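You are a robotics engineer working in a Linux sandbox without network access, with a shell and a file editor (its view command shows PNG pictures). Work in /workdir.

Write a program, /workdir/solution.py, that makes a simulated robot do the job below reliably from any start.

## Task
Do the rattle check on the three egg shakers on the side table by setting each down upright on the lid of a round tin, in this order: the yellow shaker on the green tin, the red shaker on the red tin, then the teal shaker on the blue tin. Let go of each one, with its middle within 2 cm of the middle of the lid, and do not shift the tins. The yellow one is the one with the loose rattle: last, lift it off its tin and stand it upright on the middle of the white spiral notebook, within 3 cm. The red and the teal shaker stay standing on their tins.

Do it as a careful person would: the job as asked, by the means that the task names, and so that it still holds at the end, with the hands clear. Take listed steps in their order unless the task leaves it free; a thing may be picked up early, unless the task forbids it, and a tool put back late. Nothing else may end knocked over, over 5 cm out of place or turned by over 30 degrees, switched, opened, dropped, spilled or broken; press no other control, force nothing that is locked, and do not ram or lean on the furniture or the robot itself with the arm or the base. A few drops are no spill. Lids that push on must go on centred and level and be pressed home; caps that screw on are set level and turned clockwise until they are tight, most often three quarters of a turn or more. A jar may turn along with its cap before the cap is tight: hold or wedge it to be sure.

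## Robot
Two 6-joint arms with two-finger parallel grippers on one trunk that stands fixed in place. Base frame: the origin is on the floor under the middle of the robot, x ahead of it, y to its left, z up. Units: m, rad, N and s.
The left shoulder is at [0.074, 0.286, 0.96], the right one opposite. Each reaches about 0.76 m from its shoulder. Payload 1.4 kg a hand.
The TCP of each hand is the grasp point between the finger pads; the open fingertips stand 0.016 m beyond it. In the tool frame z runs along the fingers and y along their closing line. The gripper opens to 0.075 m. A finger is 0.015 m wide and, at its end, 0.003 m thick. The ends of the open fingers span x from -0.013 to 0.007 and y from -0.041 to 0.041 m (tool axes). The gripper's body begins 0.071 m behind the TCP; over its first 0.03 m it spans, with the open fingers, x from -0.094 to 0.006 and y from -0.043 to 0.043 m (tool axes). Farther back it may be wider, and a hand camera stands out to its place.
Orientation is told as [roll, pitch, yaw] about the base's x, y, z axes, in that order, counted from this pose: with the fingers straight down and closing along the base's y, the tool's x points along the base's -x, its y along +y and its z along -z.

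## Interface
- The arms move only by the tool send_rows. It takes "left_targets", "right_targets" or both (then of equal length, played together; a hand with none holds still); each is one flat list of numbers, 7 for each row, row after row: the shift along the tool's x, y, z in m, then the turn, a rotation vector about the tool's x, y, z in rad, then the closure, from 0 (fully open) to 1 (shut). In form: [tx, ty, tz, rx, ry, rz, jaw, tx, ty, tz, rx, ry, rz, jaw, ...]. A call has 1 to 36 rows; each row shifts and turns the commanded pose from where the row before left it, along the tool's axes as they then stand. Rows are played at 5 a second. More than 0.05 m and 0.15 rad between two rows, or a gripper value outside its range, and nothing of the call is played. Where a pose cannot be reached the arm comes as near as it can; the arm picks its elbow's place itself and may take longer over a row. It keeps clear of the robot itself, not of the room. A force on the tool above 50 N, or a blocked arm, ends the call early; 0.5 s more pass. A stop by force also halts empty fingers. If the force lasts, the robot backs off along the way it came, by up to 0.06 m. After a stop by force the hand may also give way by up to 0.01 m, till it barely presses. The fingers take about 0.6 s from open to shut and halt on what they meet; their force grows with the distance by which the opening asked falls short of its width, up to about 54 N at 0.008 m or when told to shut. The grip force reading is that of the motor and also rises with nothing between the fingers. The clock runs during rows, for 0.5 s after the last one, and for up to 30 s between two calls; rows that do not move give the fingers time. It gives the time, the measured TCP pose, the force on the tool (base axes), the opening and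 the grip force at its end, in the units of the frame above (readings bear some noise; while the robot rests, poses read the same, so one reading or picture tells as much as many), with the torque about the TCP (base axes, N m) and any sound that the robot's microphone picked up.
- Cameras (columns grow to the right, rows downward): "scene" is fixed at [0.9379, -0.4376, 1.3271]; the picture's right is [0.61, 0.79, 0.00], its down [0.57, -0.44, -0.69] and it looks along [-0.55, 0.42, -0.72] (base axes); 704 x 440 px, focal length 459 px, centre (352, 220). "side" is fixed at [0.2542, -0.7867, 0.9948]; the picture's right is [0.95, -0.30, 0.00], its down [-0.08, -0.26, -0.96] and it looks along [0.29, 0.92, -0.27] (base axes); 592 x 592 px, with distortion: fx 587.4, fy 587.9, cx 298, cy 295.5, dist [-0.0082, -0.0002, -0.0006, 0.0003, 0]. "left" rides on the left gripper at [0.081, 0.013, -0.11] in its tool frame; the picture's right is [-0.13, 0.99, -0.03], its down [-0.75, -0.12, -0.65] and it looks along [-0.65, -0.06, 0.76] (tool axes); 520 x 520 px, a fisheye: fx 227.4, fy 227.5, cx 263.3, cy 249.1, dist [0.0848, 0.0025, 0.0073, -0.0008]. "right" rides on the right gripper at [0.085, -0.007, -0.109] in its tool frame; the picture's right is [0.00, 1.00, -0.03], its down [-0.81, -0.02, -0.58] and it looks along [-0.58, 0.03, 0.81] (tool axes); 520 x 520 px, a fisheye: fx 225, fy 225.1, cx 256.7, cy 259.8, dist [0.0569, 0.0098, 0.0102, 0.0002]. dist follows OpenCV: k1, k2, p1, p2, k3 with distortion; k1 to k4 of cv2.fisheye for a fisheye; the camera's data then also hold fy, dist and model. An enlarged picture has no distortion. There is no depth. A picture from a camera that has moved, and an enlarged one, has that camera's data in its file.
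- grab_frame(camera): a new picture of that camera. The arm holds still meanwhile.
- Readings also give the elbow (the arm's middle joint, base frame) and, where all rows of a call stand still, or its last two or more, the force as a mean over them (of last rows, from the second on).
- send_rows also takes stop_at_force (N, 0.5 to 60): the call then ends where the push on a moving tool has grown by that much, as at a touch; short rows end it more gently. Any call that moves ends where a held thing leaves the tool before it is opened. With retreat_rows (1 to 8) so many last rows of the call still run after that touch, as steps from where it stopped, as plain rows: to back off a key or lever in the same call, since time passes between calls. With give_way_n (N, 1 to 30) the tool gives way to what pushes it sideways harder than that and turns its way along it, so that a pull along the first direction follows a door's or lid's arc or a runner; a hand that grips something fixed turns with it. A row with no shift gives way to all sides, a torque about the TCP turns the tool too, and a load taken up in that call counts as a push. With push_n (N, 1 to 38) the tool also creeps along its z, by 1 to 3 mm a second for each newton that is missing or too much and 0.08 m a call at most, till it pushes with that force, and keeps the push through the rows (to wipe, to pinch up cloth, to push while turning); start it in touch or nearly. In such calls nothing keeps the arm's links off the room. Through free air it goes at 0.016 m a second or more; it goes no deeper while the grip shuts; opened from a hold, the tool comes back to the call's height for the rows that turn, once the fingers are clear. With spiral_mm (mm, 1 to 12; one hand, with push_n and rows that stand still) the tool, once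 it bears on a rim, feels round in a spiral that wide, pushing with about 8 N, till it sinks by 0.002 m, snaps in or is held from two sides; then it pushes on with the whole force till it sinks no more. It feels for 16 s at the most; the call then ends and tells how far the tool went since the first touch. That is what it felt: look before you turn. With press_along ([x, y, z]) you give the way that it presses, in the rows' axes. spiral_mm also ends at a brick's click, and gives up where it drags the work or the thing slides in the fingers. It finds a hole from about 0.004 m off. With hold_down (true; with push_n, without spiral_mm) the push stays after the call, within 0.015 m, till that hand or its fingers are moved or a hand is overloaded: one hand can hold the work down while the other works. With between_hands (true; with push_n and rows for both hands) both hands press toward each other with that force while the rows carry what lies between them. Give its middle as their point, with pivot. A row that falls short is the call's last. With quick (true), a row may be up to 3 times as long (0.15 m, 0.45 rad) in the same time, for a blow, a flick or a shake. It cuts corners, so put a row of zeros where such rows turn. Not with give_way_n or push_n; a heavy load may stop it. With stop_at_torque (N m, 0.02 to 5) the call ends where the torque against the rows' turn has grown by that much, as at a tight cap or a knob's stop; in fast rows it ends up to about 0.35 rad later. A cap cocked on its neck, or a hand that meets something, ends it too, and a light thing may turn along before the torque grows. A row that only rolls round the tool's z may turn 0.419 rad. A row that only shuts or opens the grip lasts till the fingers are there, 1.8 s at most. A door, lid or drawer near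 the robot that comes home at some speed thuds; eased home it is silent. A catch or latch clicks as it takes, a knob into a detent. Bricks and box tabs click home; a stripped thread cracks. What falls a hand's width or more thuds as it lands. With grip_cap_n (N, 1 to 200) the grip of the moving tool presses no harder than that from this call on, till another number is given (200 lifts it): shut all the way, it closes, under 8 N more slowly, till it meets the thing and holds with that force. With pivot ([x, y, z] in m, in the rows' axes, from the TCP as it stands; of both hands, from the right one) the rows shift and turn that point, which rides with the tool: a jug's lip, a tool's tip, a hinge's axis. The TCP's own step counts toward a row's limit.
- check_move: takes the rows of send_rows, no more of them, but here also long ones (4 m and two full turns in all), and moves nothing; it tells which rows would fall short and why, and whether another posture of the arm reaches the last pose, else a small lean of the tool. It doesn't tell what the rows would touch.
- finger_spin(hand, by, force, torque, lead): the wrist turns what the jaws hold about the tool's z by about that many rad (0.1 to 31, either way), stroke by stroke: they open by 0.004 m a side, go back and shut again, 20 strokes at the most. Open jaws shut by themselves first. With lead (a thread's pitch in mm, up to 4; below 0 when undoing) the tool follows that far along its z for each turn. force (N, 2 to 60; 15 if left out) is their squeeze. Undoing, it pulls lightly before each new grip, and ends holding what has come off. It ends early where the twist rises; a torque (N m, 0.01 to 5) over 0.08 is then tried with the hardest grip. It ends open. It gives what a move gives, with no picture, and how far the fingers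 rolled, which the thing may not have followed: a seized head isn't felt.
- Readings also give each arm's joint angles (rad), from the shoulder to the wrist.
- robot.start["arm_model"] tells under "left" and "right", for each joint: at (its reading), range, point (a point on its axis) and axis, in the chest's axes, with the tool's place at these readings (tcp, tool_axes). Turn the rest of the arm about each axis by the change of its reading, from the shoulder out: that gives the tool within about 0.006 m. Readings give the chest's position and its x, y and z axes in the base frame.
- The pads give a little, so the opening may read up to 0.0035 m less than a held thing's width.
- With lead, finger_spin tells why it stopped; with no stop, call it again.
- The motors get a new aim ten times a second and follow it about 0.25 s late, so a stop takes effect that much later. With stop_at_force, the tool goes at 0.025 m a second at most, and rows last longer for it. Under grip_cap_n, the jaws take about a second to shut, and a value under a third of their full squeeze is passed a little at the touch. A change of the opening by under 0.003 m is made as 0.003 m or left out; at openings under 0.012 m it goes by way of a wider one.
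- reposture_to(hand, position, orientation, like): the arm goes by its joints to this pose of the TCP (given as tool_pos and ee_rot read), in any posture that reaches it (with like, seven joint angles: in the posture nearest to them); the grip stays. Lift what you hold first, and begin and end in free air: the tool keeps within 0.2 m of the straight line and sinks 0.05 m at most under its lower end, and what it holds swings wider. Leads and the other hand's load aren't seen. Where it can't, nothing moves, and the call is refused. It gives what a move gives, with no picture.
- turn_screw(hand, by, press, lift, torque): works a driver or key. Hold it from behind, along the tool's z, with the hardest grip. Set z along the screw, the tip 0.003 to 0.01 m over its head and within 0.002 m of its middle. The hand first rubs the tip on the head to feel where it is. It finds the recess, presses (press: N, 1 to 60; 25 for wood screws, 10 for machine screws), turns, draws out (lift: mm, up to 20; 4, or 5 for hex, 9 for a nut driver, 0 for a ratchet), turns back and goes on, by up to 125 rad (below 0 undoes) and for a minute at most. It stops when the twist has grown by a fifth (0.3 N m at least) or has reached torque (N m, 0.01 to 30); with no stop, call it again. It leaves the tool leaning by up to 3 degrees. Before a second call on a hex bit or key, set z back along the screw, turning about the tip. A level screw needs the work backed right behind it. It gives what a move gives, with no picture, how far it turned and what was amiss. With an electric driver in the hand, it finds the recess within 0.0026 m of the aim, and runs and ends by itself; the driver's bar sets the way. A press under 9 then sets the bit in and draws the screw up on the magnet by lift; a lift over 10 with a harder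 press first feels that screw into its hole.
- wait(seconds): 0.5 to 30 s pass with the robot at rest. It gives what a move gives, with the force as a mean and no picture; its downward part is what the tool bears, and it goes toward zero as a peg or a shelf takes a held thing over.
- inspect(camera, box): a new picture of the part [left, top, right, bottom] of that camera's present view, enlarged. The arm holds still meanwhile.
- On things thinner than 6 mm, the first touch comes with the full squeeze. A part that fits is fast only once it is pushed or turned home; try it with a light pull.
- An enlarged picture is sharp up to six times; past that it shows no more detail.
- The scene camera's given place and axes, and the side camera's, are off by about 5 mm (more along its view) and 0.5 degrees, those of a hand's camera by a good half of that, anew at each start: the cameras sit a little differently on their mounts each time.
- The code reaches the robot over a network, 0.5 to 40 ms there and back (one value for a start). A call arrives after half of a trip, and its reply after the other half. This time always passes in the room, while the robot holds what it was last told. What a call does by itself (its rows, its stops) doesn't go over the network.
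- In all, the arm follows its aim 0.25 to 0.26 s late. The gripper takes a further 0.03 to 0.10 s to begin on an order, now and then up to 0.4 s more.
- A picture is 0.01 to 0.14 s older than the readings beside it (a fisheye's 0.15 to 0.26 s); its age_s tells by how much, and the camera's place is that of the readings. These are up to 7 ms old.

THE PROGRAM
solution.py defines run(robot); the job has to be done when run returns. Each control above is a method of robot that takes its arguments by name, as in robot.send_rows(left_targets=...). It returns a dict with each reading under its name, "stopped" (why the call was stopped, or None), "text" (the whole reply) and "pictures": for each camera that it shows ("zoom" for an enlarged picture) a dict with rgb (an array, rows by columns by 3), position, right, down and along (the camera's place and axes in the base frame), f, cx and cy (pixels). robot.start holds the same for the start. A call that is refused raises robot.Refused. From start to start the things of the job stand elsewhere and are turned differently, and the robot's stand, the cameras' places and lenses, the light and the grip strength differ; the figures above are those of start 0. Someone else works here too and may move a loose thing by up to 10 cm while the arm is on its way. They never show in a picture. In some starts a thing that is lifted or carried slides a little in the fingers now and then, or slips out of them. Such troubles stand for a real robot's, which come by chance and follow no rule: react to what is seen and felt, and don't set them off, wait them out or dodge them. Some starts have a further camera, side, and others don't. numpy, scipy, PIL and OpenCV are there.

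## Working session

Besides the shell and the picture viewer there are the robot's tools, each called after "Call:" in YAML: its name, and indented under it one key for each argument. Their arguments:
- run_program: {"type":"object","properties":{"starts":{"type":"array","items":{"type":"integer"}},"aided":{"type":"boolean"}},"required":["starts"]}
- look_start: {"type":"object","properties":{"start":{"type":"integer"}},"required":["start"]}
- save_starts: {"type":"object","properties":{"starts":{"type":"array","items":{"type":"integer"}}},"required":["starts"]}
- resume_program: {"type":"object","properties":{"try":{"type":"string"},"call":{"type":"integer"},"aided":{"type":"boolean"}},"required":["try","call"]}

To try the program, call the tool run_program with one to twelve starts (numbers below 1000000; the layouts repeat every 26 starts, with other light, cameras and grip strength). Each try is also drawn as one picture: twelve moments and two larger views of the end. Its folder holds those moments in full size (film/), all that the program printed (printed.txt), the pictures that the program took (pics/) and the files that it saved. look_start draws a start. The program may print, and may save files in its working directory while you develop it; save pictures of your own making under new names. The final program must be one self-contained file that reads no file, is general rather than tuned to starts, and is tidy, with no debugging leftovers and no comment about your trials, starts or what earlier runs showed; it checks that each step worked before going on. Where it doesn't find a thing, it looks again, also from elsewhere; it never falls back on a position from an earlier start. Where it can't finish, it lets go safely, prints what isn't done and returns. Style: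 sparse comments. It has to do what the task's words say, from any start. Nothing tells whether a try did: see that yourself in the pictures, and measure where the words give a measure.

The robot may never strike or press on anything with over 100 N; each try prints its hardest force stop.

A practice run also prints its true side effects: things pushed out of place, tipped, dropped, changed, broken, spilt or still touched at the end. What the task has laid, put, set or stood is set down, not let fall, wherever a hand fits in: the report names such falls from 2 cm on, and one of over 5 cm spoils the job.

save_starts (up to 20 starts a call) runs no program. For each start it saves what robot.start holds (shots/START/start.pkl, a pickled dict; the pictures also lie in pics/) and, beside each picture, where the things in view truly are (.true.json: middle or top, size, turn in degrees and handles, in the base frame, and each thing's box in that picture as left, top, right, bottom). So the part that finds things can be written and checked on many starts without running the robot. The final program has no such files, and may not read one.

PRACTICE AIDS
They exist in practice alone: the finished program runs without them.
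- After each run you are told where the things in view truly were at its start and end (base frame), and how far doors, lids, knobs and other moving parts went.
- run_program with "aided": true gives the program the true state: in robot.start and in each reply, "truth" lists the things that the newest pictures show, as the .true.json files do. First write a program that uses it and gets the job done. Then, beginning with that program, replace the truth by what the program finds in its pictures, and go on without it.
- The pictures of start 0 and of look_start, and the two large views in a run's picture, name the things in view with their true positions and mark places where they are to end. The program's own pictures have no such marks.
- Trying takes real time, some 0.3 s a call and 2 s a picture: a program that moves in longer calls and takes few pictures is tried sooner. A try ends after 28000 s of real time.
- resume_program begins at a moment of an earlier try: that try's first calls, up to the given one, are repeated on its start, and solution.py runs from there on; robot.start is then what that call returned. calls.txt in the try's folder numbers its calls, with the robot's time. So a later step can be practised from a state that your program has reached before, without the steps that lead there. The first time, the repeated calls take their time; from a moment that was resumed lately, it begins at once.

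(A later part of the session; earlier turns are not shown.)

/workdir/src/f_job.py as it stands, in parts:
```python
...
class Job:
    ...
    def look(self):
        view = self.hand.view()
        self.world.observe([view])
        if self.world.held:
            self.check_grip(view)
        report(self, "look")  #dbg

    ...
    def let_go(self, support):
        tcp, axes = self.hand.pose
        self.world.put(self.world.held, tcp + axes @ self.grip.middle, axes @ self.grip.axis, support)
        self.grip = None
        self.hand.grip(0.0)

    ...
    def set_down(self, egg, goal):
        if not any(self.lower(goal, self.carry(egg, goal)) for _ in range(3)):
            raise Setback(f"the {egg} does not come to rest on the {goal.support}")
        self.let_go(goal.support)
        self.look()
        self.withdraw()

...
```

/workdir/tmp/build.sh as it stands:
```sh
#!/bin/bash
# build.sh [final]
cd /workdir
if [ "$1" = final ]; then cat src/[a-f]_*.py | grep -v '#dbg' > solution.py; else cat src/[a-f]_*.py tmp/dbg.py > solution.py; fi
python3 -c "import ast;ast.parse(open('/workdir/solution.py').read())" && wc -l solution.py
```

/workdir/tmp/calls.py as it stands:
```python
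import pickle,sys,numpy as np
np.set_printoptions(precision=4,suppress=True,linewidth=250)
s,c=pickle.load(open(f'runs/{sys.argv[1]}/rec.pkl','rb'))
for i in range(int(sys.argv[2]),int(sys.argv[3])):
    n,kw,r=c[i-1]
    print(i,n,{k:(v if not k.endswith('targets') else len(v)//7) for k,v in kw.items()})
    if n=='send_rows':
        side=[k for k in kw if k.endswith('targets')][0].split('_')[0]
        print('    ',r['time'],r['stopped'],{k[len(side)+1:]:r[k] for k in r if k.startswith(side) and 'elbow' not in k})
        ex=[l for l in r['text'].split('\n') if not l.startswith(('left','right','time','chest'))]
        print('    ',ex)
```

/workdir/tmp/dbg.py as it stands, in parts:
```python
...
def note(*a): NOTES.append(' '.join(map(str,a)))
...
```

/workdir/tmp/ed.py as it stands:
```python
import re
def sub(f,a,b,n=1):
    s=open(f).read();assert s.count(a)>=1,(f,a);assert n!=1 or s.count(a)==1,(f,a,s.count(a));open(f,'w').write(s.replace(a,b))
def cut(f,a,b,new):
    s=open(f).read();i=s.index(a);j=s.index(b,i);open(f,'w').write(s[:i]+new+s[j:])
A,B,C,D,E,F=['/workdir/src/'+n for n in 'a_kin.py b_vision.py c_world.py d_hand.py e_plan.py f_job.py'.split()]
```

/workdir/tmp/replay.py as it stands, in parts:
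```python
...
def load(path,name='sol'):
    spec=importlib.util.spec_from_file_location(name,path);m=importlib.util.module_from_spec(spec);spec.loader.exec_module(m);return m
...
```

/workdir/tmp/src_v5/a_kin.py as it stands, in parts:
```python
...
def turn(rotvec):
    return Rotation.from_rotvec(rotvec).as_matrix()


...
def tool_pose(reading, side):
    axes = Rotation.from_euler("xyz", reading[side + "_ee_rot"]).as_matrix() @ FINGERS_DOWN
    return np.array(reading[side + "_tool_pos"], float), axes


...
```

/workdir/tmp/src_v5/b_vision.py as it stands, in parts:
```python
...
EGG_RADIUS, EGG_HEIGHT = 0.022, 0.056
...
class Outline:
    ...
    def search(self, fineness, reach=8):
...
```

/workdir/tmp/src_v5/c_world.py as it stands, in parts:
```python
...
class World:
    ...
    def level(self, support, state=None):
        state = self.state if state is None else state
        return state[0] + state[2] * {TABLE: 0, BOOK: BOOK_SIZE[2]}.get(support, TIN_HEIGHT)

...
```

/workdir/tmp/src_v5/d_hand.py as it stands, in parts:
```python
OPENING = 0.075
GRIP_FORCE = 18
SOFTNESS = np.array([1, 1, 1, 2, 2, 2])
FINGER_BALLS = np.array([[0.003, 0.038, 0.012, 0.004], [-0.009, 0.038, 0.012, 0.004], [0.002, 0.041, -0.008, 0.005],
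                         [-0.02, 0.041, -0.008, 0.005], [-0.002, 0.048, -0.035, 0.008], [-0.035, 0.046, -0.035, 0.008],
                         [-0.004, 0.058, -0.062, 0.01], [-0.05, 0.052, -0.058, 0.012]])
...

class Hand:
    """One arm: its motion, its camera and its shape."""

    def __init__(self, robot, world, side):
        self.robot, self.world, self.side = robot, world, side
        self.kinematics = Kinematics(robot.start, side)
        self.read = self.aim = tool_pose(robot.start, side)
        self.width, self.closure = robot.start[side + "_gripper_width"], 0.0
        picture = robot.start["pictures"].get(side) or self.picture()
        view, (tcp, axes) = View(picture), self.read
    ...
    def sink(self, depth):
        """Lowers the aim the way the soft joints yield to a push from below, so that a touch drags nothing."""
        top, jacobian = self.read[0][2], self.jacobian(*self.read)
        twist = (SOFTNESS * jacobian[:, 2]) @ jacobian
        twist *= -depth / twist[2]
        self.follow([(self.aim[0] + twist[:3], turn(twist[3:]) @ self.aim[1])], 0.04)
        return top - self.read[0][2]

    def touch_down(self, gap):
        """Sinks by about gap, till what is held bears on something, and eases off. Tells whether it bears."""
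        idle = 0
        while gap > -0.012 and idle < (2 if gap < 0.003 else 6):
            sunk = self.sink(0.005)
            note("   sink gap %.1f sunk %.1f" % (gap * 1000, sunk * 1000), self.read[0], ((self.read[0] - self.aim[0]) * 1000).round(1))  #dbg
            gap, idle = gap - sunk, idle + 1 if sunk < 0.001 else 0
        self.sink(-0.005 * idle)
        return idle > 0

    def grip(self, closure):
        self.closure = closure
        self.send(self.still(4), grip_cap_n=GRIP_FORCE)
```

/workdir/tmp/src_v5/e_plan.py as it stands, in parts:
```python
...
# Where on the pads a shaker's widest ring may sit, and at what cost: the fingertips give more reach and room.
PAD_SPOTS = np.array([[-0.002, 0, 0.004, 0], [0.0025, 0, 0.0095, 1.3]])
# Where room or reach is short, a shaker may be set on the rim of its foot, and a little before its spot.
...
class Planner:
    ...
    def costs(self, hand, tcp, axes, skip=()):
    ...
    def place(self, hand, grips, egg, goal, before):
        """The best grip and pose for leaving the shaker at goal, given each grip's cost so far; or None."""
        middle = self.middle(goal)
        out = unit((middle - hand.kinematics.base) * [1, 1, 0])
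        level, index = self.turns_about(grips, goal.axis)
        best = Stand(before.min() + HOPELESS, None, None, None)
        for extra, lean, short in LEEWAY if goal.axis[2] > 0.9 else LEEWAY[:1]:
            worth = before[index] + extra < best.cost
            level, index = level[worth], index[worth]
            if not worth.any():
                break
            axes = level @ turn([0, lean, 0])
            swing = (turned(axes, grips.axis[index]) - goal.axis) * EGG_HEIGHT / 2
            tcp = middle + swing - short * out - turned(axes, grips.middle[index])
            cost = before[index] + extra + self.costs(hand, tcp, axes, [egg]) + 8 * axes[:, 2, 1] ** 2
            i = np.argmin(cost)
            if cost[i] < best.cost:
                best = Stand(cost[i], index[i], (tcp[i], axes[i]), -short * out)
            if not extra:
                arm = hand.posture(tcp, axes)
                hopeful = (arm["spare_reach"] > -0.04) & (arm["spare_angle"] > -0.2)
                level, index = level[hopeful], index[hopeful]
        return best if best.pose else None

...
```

```bash
cd /workdir && awk '/^  \[12 /{f=1} /^  \[25 /{f=0} f' runs/016_start67/notes.txt | cut -c1-210; python3 tmp/calls.py 016_start67 13 23 | grep -v '^     \[\]' | sed -e 's/"joints allow.*//' -e "s/'ft_torque[^]]*], //"; awk '/DONE \(.yellow shaker., .green/{f=1} /^  \[82 /{f=0} f' runs/016_start58/notes.txt | cut -c1-210
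```

```text
  [12 t15.7] look ts,rs z26 off [4. 2. 4.] dh3.3 sc 1.046 1.051 | egg [0.571, -0.167, 0.648] tilt 0 up 0.0 est-true [0.7 2.3 2.3] esttilt 1
   route 1.9 [array([ 0.574, -0.164,  0.075]), array([ 0.652, -0.09 ,  0.075]), array([ 0.652, -0.09 ,  0.068])]
   held 0.84 0.77 [ 0.   0.2 -3.3] 0.0461
  [14 t19.1] look ts,rt?,gt z67 off [4. 1. 2.] dh3.0 sc 1.047 1.055 | egg [0.648, -0.096, 0.688] tilt 1 up 40.0 est-true [0.1 3.1 2.6] esttilt 2
   lower lack [  2.9   2.7 -16.6] deg [ 0.  -0.6  0.6]
   sink gap 1.8 sunk 0.8 [ 0.648  -0.0921  0.6703] [ 1.  -0.6  5.1]
   sink gap 1.0 sunk 1.0 [ 0.6483 -0.0921  0.6693] [4.4 0.5 9.1]
   sink gap -0.0 sunk 0.4 [ 0.6496 -0.0915  0.6689] [ 8.8  2.2 13.7]
   sink gap -0.4 sunk 0.6 [ 0.6507 -0.091   0.6683] [13.   3.8 18.1]
   held 0.84 0.65 [ 0.2  0.1 -3.4] 0.0461
  [21 t25.4] look ts,gt?,rt? z50 off [4. 2. 1.] dh2.5 sc 1.046 1.054 | egg [0.653, -0.092, 0.672] tilt 2 up 24.0 est-true [-0.3  2.1  1.4] esttilt 3
   down [-0.4  0.4  0.2] offset [ 0.  0. -0.]
  [23 t27.6] look ts,ys,gt?,rt? z50 off [4. 2. 2.] dh2.6 sc 1.045 1.054 | egg [0.654, -0.092, 0.672] tilt 0 up 24.0
13 send_rows {'right_targets': 13}
     19.1 None {'tool_pos': [0.6466, -0.0936, 0.6858], 'ee_rot': [0.0, -0.644, 0.328], 'wrist_force': [-8.1, -2.5, 1.4], 'gripper_width': 0.0461, 'gripper_force': 16.6, 'joint angles': [0.339, 1.408, 0.0, 0.803, 0.286, 1.578, 0.009], 
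14 grab_frame {'camera': 'right'}
15 send_rows {'right_targets': 3}
     20.6 None {'tool_pos': [0.6479, -0.092, 0.6711], 'ee_rot': [0.0, -0.642, 0.328], 'wrist_force': [-8.0, -2.9, 2.8], 'gripper_width': 0.0461, 'gripper_force': 15.9, 'joint angles': [0.34, 1.466, 0.0, 0.744, 0.291, 1.578, 0.01], 
16 send_rows {'right_targets': 2}
     21.5 None {'tool_pos': [0.648, -0.0921, 0.6703], 'ee_rot': [0.002, -0.642, 0.33], 'wrist_force': [-3.0, -2.1, 1.4], 'gripper_width': 0.0461, 'gripper_force': 16.2, 'joint angles': [0.34, 1.466, 0.0, 0.745, 0.288, 1.576, 0.009], 
17 send_rows {'right_targets': 2}
     22.4 None {'tool_pos': [0.6483, -0.0921, 0.6693], 'ee_rot': [0.0, -0.642, 0.33], 'wrist_force': [1.8, 1.0, 0.9], 'gripper_width': 0.0461, 'gripper_force': 16.4, 'joint angles': [0.34, 1.475, 0.0, 0.733, 0.293, 1.576, 0.009], 
18 send_rows {'right_targets': 2}
     23.4 None {'tool_pos': [0.6496, -0.0915, 0.6689], 'ee_rot': [0.0, -0.647, 0.33], 'wrist_force': [-6.8, -1.9, 3.4], 'gripper_width': 0.0461, 'gripper_force': 16.8, 'joint angles': [0.34, 1.478, 0.0, 0.728, 0.288, 1.576, 0.009], 
19 send_rows {'right_targets': 2}
     24.3 None {'tool_pos': [0.6507, -0.091, 0.6683], 'ee_rot': [0.0, -0.656, 0.332], 'wrist_force': [-9.9, -4.6, 6.5], 'gripper_width': 0.0461, 'gripper_force': 16.9, 'joint angles': [0.34, 1.478, 0.0, 0.735, 0.272, 1.576, 0.007], 
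20 send_rows {'right_targets': 3}
     25.4 None {'tool_pos': [0.6515, -0.0907, 0.6694], 'ee_rot': [-0.002, -0.66, 0.334], 'wrist_force': [5.0, 1.3, 0.1], 'gripper_width': 0.0461, 'gripper_force': 16.2, 'joint angles': [0.342, 1.475, 0.0, 0.738, 0.269, 1.578, 0.007], 
21 grab_frame {'camera': 'right'}
22 send_rows {'right_targets': 4, 'grip_cap_n': 18}
     27.6 None {'tool_pos': [0.651, -0.0909, 0.6691], 'ee_rot': [-0.002, -0.658, 0.334], 'wrist_force': [4.7, 1.1, -0.5], 'mean force': [4.21, 1.35, -0.32], 'gripper_width': 0.075, 'gripper_force': 0.1, 'joint angles': [0.342, 1.477, 0.0, 0.738, 0.271, 1.578, 0.007], 
DONE ('yellow shaker', 'green tin')
   plans [np.float64(0.2)]
PLAN red shaker red tin None [0. 0. 1.] right tilt 32 place tilt 32 [-5.1  0.  -0.9]
   route 0.2 [array([ 0.549, -0.09 ,  0.135]), array([ 0.627, -0.308,  0.113]), array([ 0.627, -0.308,  0.113])]
  [36 t45.8] look rs,rt?,bt z119 off [4. 2. 4.] dh0.4 sc 0.954 0.959 | egg [0.625, -0.309, 0.584] tilt 0 up -0.0
   take lack [51.7 -1.  80.6] deg [-0.2  0.5 -0.3]
  [38 t47.5] look rs,rt z89 off [4. 2. 4.] dh0.3 sc 0.954 0.959 | egg [0.625, -0.309, 0.584] tilt 0 up -0.0
   take lack [33.3 -0.7 56.4] deg [-0.2 -0.5 -0.2]
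  [40 t49.3] look rs,rt z58 off [4. 2. 3.] dh0.2 sc 0.955 0.959 | egg [0.625, -0.309, 0.584] tilt 0 up -0.0
   take lack [18.1 -0.6 30.2] deg [-0.2 -0.7 -0.1]
  [42 t51.0] look rs,rt z33 off [4. 2. 4.] dh-0.1 sc 0.955 0.959 | egg [0.625, -0.309, 0.584] tilt 0 up -0.0
   take lack [ 5.5 -0.5  7.9] deg [-0.1 -0.1 -0.1]
  [44 t52.4] look rs,rt? z23 off [4. 2. 4.] dh-0.2 sc 0.955 0.959 | egg [0.625, -0.309, 0.584] tilt 0 up -0.0
   take lack [-0.3 -0.2 -0.1] deg [-0.1 -0.1 -0.1]
   held 0.8 0.57 [-0.7  0.2 -2.4] 0.0408
  [46 t56.1] look rt? z24 off [4. 2. 4.] dh-0.2 sc 0.955 0.959 | egg [0.625, -0.309, 0.584] tilt 0 up -0.0 est-true [ 5.6  1.3 -0.3] esttilt 1
   route 1.7 [array([ 0.631, -0.308,  0.062]), array([ 0.603, -0.195,  0.063]), array([ 0.603, -0.195,  0.063])]
   !! cut short stopped in row 7 (right hand): the held thing left the tool; the commanded pose is now the measured one ['w 7 (right hand): the held thing left the tool; the commanded pose is now the measured o
SETBACK the red shaker has left the fingers
   axis red shaker 3 tilt 0 heading 0 fit 0.79 flipped 0.00 upright 0.79
   book scene 0.51 [ 0.3907 -0.0036]
   book side 0.85 [ 0.3847 -0.0086]
   book right 0.0 None
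  [52 t62.6] all rs,ys,gt?,ts,rt?,bt,nn z142 off [5. 0. 4.] dh-0.8 sc 0.957 0.962 | egg [0.594, -0.258, 0.584] tilt 0 up -0.0
  [52 t62.6] found rs,ys,gt?,ts,rt?,bt,nn z142 off [5. 0. 4.] dh-0.8 sc 0.957 0.962 | egg [0.594, -0.258, 0.584] tilt 0 est tilt 0 on table err [ 8.4  2.4 -1. ] up -0.0
   plans [np.float64(0.5)]
PLAN red shaker red tin None [0. 0. 1.] right tilt 26 place tilt 26 [-4.6  0.  -1.2]
   route 0.3 [array([ 0.612, -0.255,  0.142]), array([ 0.6  , -0.258,  0.114]), array([ 0.6  , -0.258,  0.114])]
  [54 t71.4] look rs,ys,ts,gt?,rt,bt z118 off [8. 1. 3.] dh-0.7 sc 0.957 0.962 | egg [0.594, -0.258, 0.584] tilt 0 up -0.0
   take lack [44.9  2.4 82.9] deg [ 0.2  0.8 -0.1]
  [56 t73.0] look ys?,rs,gt?,ts,rt z87 off [7. 2. 3.] dh-0.8 sc 0.957 0.962 | egg [0.594, -0.258, 0.584] tilt 0 up -0.0
   take lack [26.9 -2.1 57.6] deg [ 0.2 -0.4  0.1]
  [58 t74.8] look rs,rt?,ts z60 off [8. 1. 4.] dh-0.7 sc 0.957 0.962 | egg [0.594, -0.258, 0.584] tilt 0 up -0.0
   take lack [14.6  2.4 32.8] deg [ 0.   0.1 -0.1]
  [60 t76.5] look rs,ts z32 off [ 8. -0.  4.] dh-0.5 sc 0.956 0.962 | egg [0.594, -0.258, 0.584] tilt 0 up -0.0
   take lack [1.7 1.2 8.2] deg [-0.1 -0.1  0.1]
  [62 t77.9] look rt?,ts?,rs z23 off [ 9. -2.  3.] dh-0.2 sc 0.955 0.961 | egg [0.594, -0.258, 0.584] tilt 0 up -0.0
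   take lack [-1.9  1.2  0.2] deg [-0.1 -0.2  0.3]
   held 0.86 0.56 [-5.2  0.  -6.6] 0.0403
  [64 t81.7] look ts z18 off [ 7. -1.  2.] dh-0.2 sc 0.955 0.961 | egg [0.594, -0.258, 0.584] tilt 0 up -0.0 est-true [ 7.1 -0.1 -0.6] esttilt 0
   route 1.7 [array([ 0.6  , -0.26 ,  0.062]), array([ 0.601, -0.194,  0.062]), array([ 0.601, -0.194,  0.058])]
   held 0.38 0.34 [-3.4  0.1 -9.4] 0.0398
   held 0.53 0.3 [-13.4   2.5  -3.4] 0.0398
  [66 t85.3] look ys,rt?,gt?,bt z55 off [6. 0. 3.] dh-0.1 sc 0.955 0.961 | egg [0.592, -0.198, 0.622] tilt 4 up 38.0 est-true [14.8  6.2 -1.5] esttilt 1
   lower lack [ -3.7  -2.4 -15.6] deg [-0.1 -0.8 -0.2]
   held 0.59 0.41 [-8.2  0.8 -6.3] 0.0398
  [68 t86.7] look ys,gt?,rt,bt z55 off [6. 1. 3.] dh-0.0 sc 0.955 0.961 | egg [0.594, -0.197, 0.622] tilt 4 up 38.0 est-true [ 9.6  2.8 -0.4] esttilt 0
   lower lack [ -0.9  -0.1 -16.7] deg [-0.2 -0.1 -0.2]
   sink gap 2.6 sunk 2.0 [ 0.59   -0.1969  0.5933] [ 2.4 -0.8  5.2]
   sink gap 0.6 sunk 0.2 [ 0.5898 -0.1968  0.5931] [ 6.8  0.2 10. ]
   sink gap 0.4 sunk 0.3 [ 0.5899 -0.197   0.5928] [11.5  0.9 14.7]
   held 0.53 0.31 [-6.3  0.5 -7.6] 0.0398
  [74 t92.1] look rt?,ys,gt? z40 off [6. 1. 3.] dh-0.1 sc 0.955 0.961 | egg [0.591, -0.198, 0.607] tilt 5 up 23.0 est-true [ 7.8  3.1 -0.9] esttilt 0
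   down [ 4.1  0.7 -1.2] offset [ 0.  0. -0.]
   misfit right red tin 241 False False
  [76 t94.4] look ys,gt? z40 off [6. 1. 3.] dh-0.1 sc 0.955 0.961 | egg [0.593, -0.211, 0.605] tilt 0 up 21.0
   misfit right red tin 139 True False
  [78 t97.5] look ts?,ys,gt?,rt,bt z137 off [6. 1. 2.] dh-0.3 sc 0.955 0.962 | egg [0.592, -0.211, 0.605] tilt 0 up 21.0
   axis red shaker 1 tilt 0 heading 0 fit 0.70 flipped 0.00 upright 0.70
   book scene 0.56 [ 0.3877 -0.0054]
   book side 0.86 [ 0.3877 -0.0073]
   book right 0.0 None
  [81 t97.5] all ts,rs,rt,ys,gt?,bt,nn z138 off [6. 2. 2.] dh-0.3 sc 0.956 0.963 | egg [0.592, -0.211, 0.605] tilt 0 up 21.0
  [81 t97.5] found ts,rs,rt,ys,gt?,bt,nn z138 off [6. 2. 2.] dh-0.3 sc 0.956 0.963 | egg [0.592, -0.211, 0.605] tilt 0 est tilt 0 on red tin err [ 9.6  5.9 -0.4] up 21.0
DONE ('red shaker', 'red tin')
   plans [np.float64(1.4)]
PLAN teal shaker blue tin None [0. 0. 1.] right tilt 38 place tilt 41 [-5.6  0.  -0.6]
  park left [0.3276 0.2171 0.9202]
   route 0.2 [array([0.385, 0.111, 0.296]), array([0.328, 0.217, 0.364]), array([0.328, 0.217, 0.364])]
   route 0.2 [array([ 0.592, -0.195,  0.138]), array([0.512, 0.106, 0.113]), array([0.512, 0.106, 0.113])]
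  [84 t106.9] look ts,bt z118 off [4. 3. 2.] dh-0.5 sc 0.956 0.963 | egg [0.509, 0.102, 0.584] tilt 0 up -0.0
   take lack [61.1  3.  73.5] deg [-0.5  0.4  0.1]
  [86 t108.5] look ts z87 off [5. 3. 3.] dh-0.5 sc 0.957 0.963 | egg [0.509, 0.102, 0.584] tilt 0 up -0.0
   take lack [37.8  0.  51.8] deg [ 0.4 -0.2 -0.4]
  [88 t110.2] look ts z58 off [4. 3. 2.] dh-0.5 sc 0.956 0.963 | egg [0.509, 0.102, 0.584] tilt 0 up -0.0
   take lack [23.5 -0.1 26.4] deg [-0.  -0.  -0.2]
  [90 t111.8] look ts z30 off [3. 2. 1.] dh-0.7 sc 0.957 0.963 | egg [0.509, 0.102, 0.584] tilt 0 up -0.0
   take lack [0.5 0.1 8.4] deg [ 0.5 -0.7 -0.2]
  [92 t113.1] look ts z25 off [4. 1. 1.] dh-0.7 sc 0.957 0.963 | egg [0.509, 0.102, 0.584] tilt 0 up -0.0
   take lack [ 3.9 -0.2 -0.5] deg [-0.1  0.  -0.2]
  [94 t114.1] look ts z23 off [3. 1. 1.] dh-0.8 sc 0.957 0.963 | egg [0.509, 0.102, 0.584] tilt 0 up -0.0
   take lack [ 0.6 -0.1 -0.9] deg [ 0.  -0.1 -0.2]
   held 0.74 0.45 [-2.2 -0.1 -4.7] 0.0406
  [96 t117.9] look  z22 off [3. 1. 1.] dh-0.8 sc 0.957 0.963 | egg [0.509, 0.102, 0.584] tilt 0 up -0.0 est-true [ 3.9  3.5 -0.2] esttilt 0
   route 1.9 [array([0.514, 0.106, 0.075]), array([ 0.644, -0.065,  0.075]), array([ 0.644, -0.065,  0.061])]
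   held 0.79 0.51 [-3.7  0.4 -4.8] 0.0403
  [98 t122.2] look ys,bt z67 off [5. 4. 2.] dh-1.0 sc 0.957 0.963 | egg [0.636, -0.064, 0.63] tilt 4 up 46.0 est-true [ 8.1  4.9 -1. ] esttilt 3
   lower lack [ -1.1  -6.4 -24.4] deg [-0.4  0.   0. ]
   held 0.81 0.54 [-3.4  0.4 -5. ] 0.0403
  [100 t123.7] look ys,gt?,bt? z53 off [5. 4. 3.] dh-1.0 sc 0.957 0.964 | egg [0.632, -0.071, 0.616] tilt 3 up 32.0 est-true [ 8.6  5.3 -1.2] esttilt 2
   lower lack [  2.6   0.5 -10.3] deg [ 0.1 -0.6  0.1]
   sink gap 4.0 sunk 3.6 [ 0.6399 -0.0679  0.5964] [2.6 2.3 6.4]
   sink gap 0.4 sunk 0.9 [ 0.6407 -0.0682  0.5955] [ 6.9  3.3 10.5]
   sink gap -0.5 sunk 0.2 [ 0.6413 -0.0675  0.5953] [11.   5.4 15.3]
   held 0.73 0.49 [-3.6  0.3 -5.1] 0.0403
  [106 t129.5] look gt?,ys,bt? z42 off [4. 4. 2.] dh-0.9 sc 0.957 0.963 | egg [0.638, -0.068, 0.606] tilt 2 up 22.0 est-true [ 8.1  4.3 -2. ] esttilt 3
   down [ 0.9 -0.2  0.7] offset [-3.7 -1.5  0. ]
  [108 t131.3] look ts,ys,bt,gt? z38 off [4. 3. 3.] dh-0.7 sc 0.956 0.963 | egg [0.639, -0.069, 0.605] tilt 0 up 21.0
  [110 t134.3] look ys,ts,bt? z140 off [4. 3. 2.] dh-0.7 sc 0.957 0.964 | egg [0.639, -0.069, 0.605] tilt 0 up 21.0
DONE ('teal shaker', 'blue tin')
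   plans [np.float64(0.9)]
PLAN yellow shaker notebook None [0. 0. 1.] right tilt 30 place tilt 30 [-4.9  0.  -1.1]
   route 0.2 [array([ 0.64 , -0.067,  0.14 ]), array([ 0.555, -0.086,  0.135]), array([ 0.555, -0.086,  0.135])]
  [112 t136.8] look rs?,ts,gt?,rt?,ys z128 off [5. 4. 2.] dh-0.7 sc 0.957 0.964 | egg [0.552, -0.089, 0.605] tilt 0 up 21.0
   take lack [39.6  1.9 73.1] deg [ 0.6 -0.4 -0.5]
  [114 t138.4] look rs?,rt?,ts,ys,gt? z109 off [4. 3. 2.] dh-0.6 sc 0.957 0.964 | egg [0.552, -0.089, 0.605] tilt 0 up 21.0
   take lack [33.4  0.4 54.9] deg [ 0.1  0.2 -0.1]
  [116 t140.1] look rs,ts?,rt?,ys,gt? z80 off [6. 3. 3.] dh-0.5 sc 0.957 0.964 | egg [0.552, -0.089, 0.605] tilt 0 up 21.0
   take lack [19.7  0.1 29.6] deg [ 0.1  0.4 -0. ]
  [118 t141.8] look rs,ys,rt,gt? z54 off [6. 3. 3.] dh-0.5 sc 0.957 0.964 | egg [0.552, -0.089, 0.605] tilt 0 up 21.0
   take lack [ 5.7 -0.1  7.4] deg [-0.3  0.1  0.3]
  [120 t143.1] look rs,ys,rt?,gt? z44 off [6. 4. 3.] dh-0.5 sc 0.957 0.964 | egg [0.552, -0.089, 0.605] tilt 0 up 21.0
   take lack [-1.1 -0.2  0.4] deg [-0.3 -0.1  0.3]
   held 0.82 0.67 [-3.   0.1 -1.9] 0.0408
  [122 t147.0] look rs,rt,gt? z45 off [6. 3. 2.] dh-0.5 sc 0.957 0.964 | egg [0.552, -0.088, 0.605] tilt 0 up 21.0 est-true [ 6.1  4.4 -0.5] esttilt 1
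   route 1.7 [array([ 0.557, -0.084,  0.062]), array([ 0.383, -0.009,  0.062]), array([ 0.383, -0.009,  0.053])]
   held 0.71 0.66 [-4.1  0.4 -1.2] 0.0408
  [124 t150.8] look ts,gt z57 off [4. 3. 3.] dh-0.7 sc 0.957 0.964 | egg [0.379, -0.015, 0.617] tilt 1 up 33.0 est-true [ 4.4  4.7 -0.5] esttilt 0
   book scene 0.63 [ 0.3894 -0.0016]
   book side 0.78 [ 0.3865 -0.0075]
   book right 0.71 [ 0.3866 -0.0035]
  [127 t150.8] all rs,ts,rt,bt?,gt,nn z58 off [5. 3. 3.] dh-0.7 sc 0.957 0.964 | egg [0.379, -0.015, 0.617] tilt 1 up 33.0 est-true [ 4.6  4.8 -0. ] esttilt 1
   lower lack [  0.3   2.9 -22.2] deg [ 0.1 -0.5  0.2]
   held 0.71 0.69 [-4.2  0.4 -1.1] 0.0408
  [129 t153.1] look ts,gt z47 off [4. 3. 3.] dh-0.7 sc 0.957 0.964 | egg [0.38, -0.013, 0.606] tilt 1 up 22.0 est-true [3.9 4.7 0.7] esttilt 1
   lower lack [ -0.3   1.1 -11.9] deg [ 0.2 -0.5  0. ]
   sink gap 2.0 sunk 0.9 [ 0.3778 -0.0136  0.5896] [4.6 1.2 7.6]
   sink gap 1.1 sunk 0.5 [ 0.3781 -0.0125  0.5891] [ 9.7  6.6 12.1]
   held 0.68 0.64 [-4.6  0.5 -0.8] 0.0408
  [134 t157.9] look ts,gt z37 off [4. 2. 3.] dh-0.7 sc 0.957 0.964 | egg [0.381, -0.012, 0.596] tilt 0 up 12.0 est-true [3.4 5.3 0.2] esttilt 0
   down [-1.  -0.4 -1.5] offset [ 0.  0. -0.]
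  [136 t159.6] look ys,ts,gt z36 off [4. 2. 3.] dh-0.6 sc 0.957 0.964 | egg [0.381, -0.012, 0.596] tilt 0 up 12.0
  [138 t162.4] look rt?,ys,ts,bt?,gt z145 off [3. 3. 5.] dh-0.4 sc 0.956 0.963 | egg [0.381, -0.012, 0.596] tilt 0 up 12.0
DONE ('yellow shaker', 'notebook')
   book scene 0.83 [ 0.3855 -0.0039]
   book side 0.82 [ 0.3857 -0.0086]
   book right 0.85 [ 0.3857 -0.0026]
  [142 t164.7] all rs,ys,ts,rt,bt?,gt,nn z217 off [4. 3. 5.] dh-0.3 sc 0.955 0.963 | egg [0.381, -0.012, 0.596] tilt 0 up 12.0
END time 164.7 calls 142 cpu 32
```

```bash
cd /workdir && cat > tmp/sinks.py <<'E'
import sys,glob,re,numpy as np
ends=[]
for d in sorted(sum([glob.glob('/workdir/runs/'+a+'*') for a in sys.argv[1:]],[])):
    cur=[];o=[]
    for l in open(d+'/notes.txt'):
        m=re.search(r'sink gap (\S+) sunk (\S+)',l)
        if m: cur.append((float(m[1]),float(m[2])))
        elif cur:
            o.append('%.1f:'%cur[0][0]+','.join('%.1f'%c[1] for c in cur));ends.append(cur[-2][0] if len(cur)>1 else cur[-1][0]-cur[-1][1]);cur=[]
    print(d[14:],'  '.join(o))
print(np.percentile(ends,[0,5,25,50,75,95,100]))
E
python3 tmp/sinks.py 013 015 016
cat > tmp/aimlag.py <<'E'
import sys,glob,re,pickle,numpy as np
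sys.path.insert(0,'/workdir');import solution as S
np.set_printoptions(precision=1,suppress=True,linewidth=250)
for d in sorted(sum([glob.glob('/workdir/runs/'+a+'*') for a in sys.argv[1:]],[])):
    s,c=pickle.load(open(d+'/rec.pkl','rb'))
    aim={k:S.tool_pose(s,k) for k in S.SIDES};hist=[]
    for i,(n,kw,r) in enumerate(c,1):
        if n!='send_rows': continue
        key=[k for k in kw if k.endswith('targets')][0];side=key.split('_')[0]
        p,R=aim[side];p0=p
        rows=np.reshape(kw[key],(-1,7))
        for row in rows: p,R=p+R@row[:3],R@S.turn(row[3:6])
        rd=S.tool_pose(r,side)
        aim[side]=rd if r['stopped'] else (p,R)
        hist.append(((p-p0)[2]*1000,(rd[0]-p)[2]*1000))
        if 'grip_cap_n' in kw and rows[0,6]==1: print(d[14:],i,side[0],' '.join('%.0f/%.1f'%h for h in hist[-6:]), '***' if abs(hist[-1][1]-hist[-2][1])>2.5 else '')
E
python3 tmp/aimlag.py 015_start3 016
```

```text
013_start10 1.5:1.5,0.2,0.4  3.2:3.0,0.8,0.3  1.0:1.0,0.3,0.1  2.5:2.5,1.1,0.4,0.1
013_start12 3.0:0.0,0.1  0.6:0.0,0.0  7.1:6.7,0.0,0.3  2.7:0.4,0.2
013_start24 1.1:1.8,0.3,0.3  2.3:3.0,0.8,0.1  2.4:2.9,0.3,0.4  1.7:1.2,0.3,0.3
013_start25 0.0:0.6,-0.1  3.1:1.3,2.0,0.0,0.0  2.1:0.3,-0.1  4.4:1.5,2.5,0.2,0.3
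015_start3 0.8:1.2,0.0,0.2  0.8:0.3,0.3  1.6:1.7,0.3,0.0  2.1:0.7,-0.1  2.7:2.9,0.1,0.4  2.2:2.9,0.4,0.1
015_start5 1.8:1.9,0.5,0.5  -0.0:0.5,0.1  0.9:2.4,0.1,0.2  2.6:3.0,0.9,0.3  0.8:0.6,0.0  2.9:1.8,0.2,0.1
015_start6 2.6:2.5,0.3,0.2  0.9:2.0,0.2,0.2  -0.2:1.0,0.3,0.2
015_start7 3.5:3.2,1.0,0.2,0.2
016_start52 2.2:1.2,0.2,0.3  0.7:0.2,-0.1  1.1:1.0,0.3,0.6  1.3:0.5,0.0
016_start58 1.6:1.1,0.3,0.2  2.6:2.0,0.2,0.3  4.0:3.6,0.9,0.2  2.0:0.9,0.5
016_start60 3.3:1.9,1.2,0.2,0.1  2.6:0.6,0.2  0.8:1.1,0.4,-0.4  2.3:2.4,0.2,0.2
016_start62 1.3:2.1,0.3,0.4  2.1:1.9,0.4,0.3  0.1:0.8,-0.5  2.2:2.4,0.3,0.3
016_start64 1.5:2.2,-0.2,0.3  3.2:1.1,0.0,-0.3  2.7:2.7,1.1,-0.3,0.4  2.1:1.0,0.2,0.3
016_start67 1.8:0.8,1.0,0.4,0.6  4.0:4.2,0.8,0.1  3.3:3.7,0.1,-0.3  1.3:2.1,0.0,0.6
016_start69 2.8:2.6,0.4,0.4  4.3:4.6,0.3,0.2  2.2:2.7,0.4,0.0  1.3:0.2,0.3
016_start70 0.4:0.2,0.5  0.5:0.5,0.7  0.5:0.1,0.0  1.3:1.0,0.2,0.8
016_start71 15.3:5.6,2.8,4.0,2.8,0.3,0.2  2.7:1.0,-0.4,0.6  3.2:1.1,2.2,0.7,0.0  3.0:3.8,0.4,0.0
016_start74 0.9:0.9,0.3  2.1:1.3,0.1,0.5  1.3:0.5,0.4  1.1:2.3,0.5,0.5
016_start75 1.0:1.3,0.0,-0.2  5.0:4.8,-0.1,0.1  4.3:4.2,-0.2,0.6  3.1:3.2,0.2,0.2
016_start77 3.9:3.5,0.5,-0.1  0.5:0.4,0.9  0.6:1.9,-0.1,0.3  6.1:2.1,3.9,0.1,0.3
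[-1.5   -1.105 -0.325  0.1    0.6    2.1    3.   ]
015_start3 11 r -213/3.7 -30/4.6 -30/3.0 -21/3.8 -10/3.9 0/3.3 
015_start3 37 r -28/-6.1 -30/3.6 -30/3.6 -29/2.8 -8/2.6 0/2.1 
015_start3 63 l -194/5.1 -30/5.1 -30/3.6 -21/3.5 -9/2.9 0/3.2 
015_start3 90 r -154/4.4 -30/5.5 -30/5.6 -26/6.6 -9/6.3 0/2.1 ***
015_start3 121 r -30/16.5 -30/14.8 -6/15.3 -10/18.8 -3/18.9 0/10.9 ***
015_start3 150 l -235/4.7 -30/6.8 -30/8.7 -30/5.6 -7/5.6 0/5.8 
016_start52 11 r -221/4.2 -33/4.2 -30/3.8 -20/2.9 -8/2.8 0/2.6 
016_start52 37 r -34/-5.7 -30/2.3 -30/4.2 -26/4.5 -9/3.0 0/5.5 ***
016_start52 62 l -166/3.8 -30/2.4 -30/3.3 -22/2.3 -9/2.6 0/4.5 
016_start52 89 r -7/-8.5 -30/4.7 -30/6.8 -29/4.0 -8/3.2 0/4.4 
016_start58 19 r -33/3.8 -30/3.3 -30/4.0 -24/3.3 -9/3.7 0/3.5 
016_start58 45 r -30/5.6 -30/5.5 -30/5.6 -26/5.5 -10/5.3 0/6.4 
016_start58 63 r -36/4.4 -30/4.0 -30/4.8 -27/4.4 -8/4.7 0/1.1 ***
016_start58 95 r -30/5.3 -30/7.1 -26/5.9 -7/7.9 -1/7.0 0/6.8 
016_start58 121 r -13/-7.3 -30/4.0 -30/4.9 -26/5.3 -9/5.0 0/5.3 
016_start60 12 l -198/5.0 -30/4.6 -30/4.5 -26/4.3 -10/4.2 0/5.2 
016_start60 40 r -283/2.4 -33/4.4 -30/3.2 -22/3.0 -9/3.3 0/2.9 
016_start60 66 l -241/2.0 -30/3.0 -30/3.4 -27/3.2 -10/2.8 0/4.0 
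016_start60 92 l -10/-5.1 -30/5.0 -30/6.4 -26/5.6 -9/6.2 0/5.3 
016_start62 11 r -176/3.5 -37/7.2 -30/5.1 -24/4.0 -7/3.4 0/2.9 
016_start62 37 r -31/-8.5 -30/7.7 -30/4.4 -29/4.6 -9/3.7 0/4.1 
016_start62 64 l -207/4.2 -30/3.2 -30/5.1 -20/4.3 -8/4.9 0/5.4 
016_start62 90 r -178/8.3 -30/8.4 -30/5.9 -26/6.3 -8/5.8 0/2.4 ***
016_start64 11 r -225/3.3 -30/3.7 -30/3.5 -28/3.2 -9/3.4 0/2.7 
016_start64 37 r -26/-3.0 -30/2.1 -30/2.3 -28/2.7 -9/3.0 0/3.9 
016_start64 64 l -204/3.0 -30/5.5 -30/4.2 -23/3.8 -9/4.0 0/4.3 
016_start64 92 r -164/4.3 -30/7.7 -30/8.2 -28/4.9 -6/4.8 0/5.9 
016_start67 11 r -141/4.0 -30/4.2 -30/4.1 -25/3.9 -8/3.7 0/5.2 
016_start67 38 r -30/5.8 -30/5.8 -29/4.9 -10/3.5 1/2.6 0/5.1 ***
016_start67 64 l -149/3.0 -30/2.8 -30/3.4 -21/3.0 -9/3.6 0/3.5 
016_start67 93 r -30/2.8 -30/7.6 -29/7.7 -10/4.4 2/6.0 0/5.0 
016_start69 11 r -157/3.9 -30/4.0 -30/4.4 -29/5.2 -10/3.7 0/4.7 
016_start69 37 r -22/-5.8 -30/3.5 -30/3.9 -27/4.1 -10/3.7 0/5.8 
016_start69 64 l -219/3.2 -30/2.3 -30/2.0 -22/4.3 -11/2.9 0/3.7 
016_start69 93 r -30/5.7 -30/4.8 -25/5.1 -10/5.7 0/5.5 0/5.6 
016_start70 11 r -165/4.2 -30/4.0 -30/3.3 -18/3.5 -8/3.8 0/4.5 
016_start70 36 r -34/3.2 -30/4.8 -30/3.9 -27/4.2 -9/3.5 0/5.0 
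016_start70 63 l -30/3.1 -30/3.3 -20/4.6 -10/3.7 1/3.2 0/3.2 
016_start70 89 l -9/-8.9 -30/3.6 -30/6.0 -28/5.5 -10/5.4 0/5.3 
016_start71 15 l -89/6.5 -30/6.1 -30/6.3 -24/5.1 -10/5.6 0/6.7 
016_start71 45 r -184/6.3 -30/5.2 -30/4.3 -24/2.7 -8/3.6 0/4.4 
016_start71 72 l -202/3.7 -30/3.3 -30/4.4 -26/4.3 -9/4.5 0/4.6 
016_start71 99 l 1/-6.6 -30/4.2 -30/4.5 -26/5.6 -10/6.5 0/6.3 
016_start74 11 r -138/5.8 -29/4.5 -30/3.2 -19/3.4 -9/3.1 0/4.1 
016_start74 42 r -37/-7.3 -30/2.4 -30/4.3 -25/3.5 -8/3.2 0/5.3 
016_start74 67 l -199/3.0 -30/4.4 -30/4.0 -16/3.7 -9/3.3 0/3.5 
016_start74 94 l -25/-8.7 -30/5.9 -30/6.5 -27/5.5 -7/6.7 0/6.4 
016_start75 11 r -191/3.9 -26/3.3 -30/3.1 -20/2.7 -9/2.8 0/4.6 
016_start75 35 r -27/6.3 -30/4.3 -30/3.7 -27/3.6 -9/3.5 0/4.8 
016_start75 62 l -127/4.6 -30/4.2 -30/4.1 -23/3.4 -8/3.7 0/6.3 ***
016_start75 89 r -180/8.1 -30/5.1 -30/5.2 -27/6.1 -13/8.3 0/7.6 
016_start77 11 r -148/4.0 -30/4.4 -30/3.7 -27/4.7 -10/4.1 0/4.7 
016_start77 37 r -31/-7.1 -30/2.5 -30/3.2 -28/3.6 -9/3.9 0/4.1 
016_start77 62 l -135/2.4 -30/3.1 -30/1.9 -21/2.7 -10/2.8 0/3.9 
016_start77 93 r -30/6.0 -26/6.5 -9/10.2 -3/4.3 3/3.6 0/3.8 
```

```bash
cd /workdir && python3 - <<'E'
import sys;sys.path.insert(0,'tmp')
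from ed import *
cut(D,'    def touch_down(self, gap):','    def grip(self, closure):','''    def touch_down(self, gap):
        """Sinks by about gap, till the arm lags as what is held bears on something. Tells whether it does."""
        lag = 0.0
        while gap > -0.012 and lag < np.clip(FEEL_STEP + 2.5 * gap, FEEL_STEP, 0.025):
            sunk = self.sink(FEEL_STEP)
            note("   sink gap %.1f sunk %.1f" % (gap * 1000, sunk * 1000), self.read[0], ((self.read[0] - self.aim[0]) * 1000).round(1))  #dbg
            gap, lag = gap - sunk, max(lag + FEEL_STEP - sunk, 0)
        self.sink(-lag - FEEL_STEP)
        return gap > -0.012

    def free_fingertips(self, level):
        """Rises till the fingers can open without dragging what lies under them."""
        for _ in range(6):
            if fingertip_level(*self.pose) > level + TIP_ROOM:
                break
            note("   !! free tips", fingertip_level(*self.pose) - level)  #dbg
            self.sink(-FEEL_STEP)

''')
sub(D,'''GRIP_FORCE = 18
''','''GRIP_FORCE = 18
FEEL_STEP = 0.003
TIP_ROOM = 0.002
''')
sub(D,'''class Hand:
''','''def fingertip_level(tcp, axes):
    corners = np.array([[x, y, 0.016] for x in (-0.008, 0.007) for y in (-EGG_RADIUS, EGG_RADIUS)])
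    return tcp[..., 2] + (axes[..., 2, :] @ corners.T).min(-1)


class Hand:
''')
sub(E,'[[-0.002, 0, 0.004, 0]','[[-0.001, 0, 0.006, 0]')
sub(E,'''            cost = before[index] + extra + self.costs(hand, tcp, axes, [egg]) + 8 * axes[:, 2, 1] ** 2
''','''            lift = np.maximum(self.world.level(goal.support) + TIP_ROOM - fingertip_level(tcp, axes), 0)
            tcp[:, 2] += lift
            cost = before[index] + extra + (lift / 0.002) ** 2 + self.costs(hand, tcp, axes, [egg])
            cost += 8 * axes[:, 2, 1] ** 2
''')
sub(F,'''        self.let_go(goal.support)
        self.look()
''','''        note("   tips", round((fingertip_level(*self.hand.pose) - self.world.level(goal.support)) * 1000, 1))  #dbg
        self.hand.free_fingertips(self.world.level(goal.support))
        self.let_go(goal.support)
        self.look()
''')
E
tmp/build.sh; cat tmp/plans.py | head -40
```

```text
1642 solution.py
import sys,pickle,glob,time,copy,numpy as np
sys.path.insert(0,'/workdir/tmp')
from replay import *
S=load('/workdir/solution.py','cur');S.NOSIDE=False;S.report=lambda *a:None
class R:
    class Refused(Exception): pass
    def __init__(s,n): s.start=pickle.load(open(f'shots/{n}/start.pkl','rb'))
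    def __getattr__(s,n): raise Done()
def mk(n):
    job=S.Job(R(n));job.survey()
    for h in job.hands:
        def follow(aims,speed,h=h): h.read=h.aim=aims[-1];return True
        h.follow=follow
    return job
def do(job,egg,sup):
    w=job.world;o=''
    for k in range(6):
        if job.stands(egg,sup): return o,True
        S.NOTES.clear();t=time.process_time();m=job.planner.plan(egg,S.Goal(sup,None,S.UP));t=time.process_time()-t
        if m is None: return o+f' NOPLAN {t:.0f}s',False
        tl=lambda R:np.degrees(np.arccos(-R[2,2]))*-np.sign(R[2,0])
        o+=f" [{m.hand.side[0]} {S.NOTES[-1].split('plans')[1].replace('np.float64','').replace('(','').replace(')','').replace(' ','')} {tl(m.pick[1]):.0f}>{tl(m.place[1]):.0f}{'' if m.goal.spot is None else 'S' if m.goal.axis[2]>.9 else 'L'} {t:.0f}s"
        try:
            job.use(m.hand,[m.pick,m.place]);job.go((m.pick[0]+S.APPROACH*S.UP,m.pick[1]));m.hand.travel([m.pick],1)
            w.held=egg;job.grip=m.grip
            job.go((m.place[0]+S.UP*job.planner.hover(m.hand,m.place,egg),m.place[1]));m.hand.travel([m.place],1)
        except S.Setback as e: o+=' NOROUTE';m.hand.travel([m.place],1);job.hand=m.hand
        o+=' r'+'/'.join('%.0f'%float(n.split()[1]) for n in S.NOTES if 'route' in n)+']'
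        w.put(egg,job.planner.middle(m.goal),m.goal.axis,m.goal.support);job.grip=None;job.withdraw()
    return o,False
if __name__=='__main__':
  mode=sys.argv[1]
  for n in map(int,sys.argv[2:]):
    try: job=mk(n)
    except (Done,FileNotFoundError): print(n,'needs more views');continue
    if mode=='n': print(n,''.join(do(job,*s)[0] for s in S.STEPS),flush=True);continue
    rng=np.random.default_rng(n+int(mode));w=job.world
    for egg,sup in S.STEPS:
        for _ in range(200):
            a,b=w.place(egg),w.place(sup);p=a+(b-a)*rng.uniform(0,0.6)+rng.normal(0,0.04,3);p[2]=w.table+0.022
```

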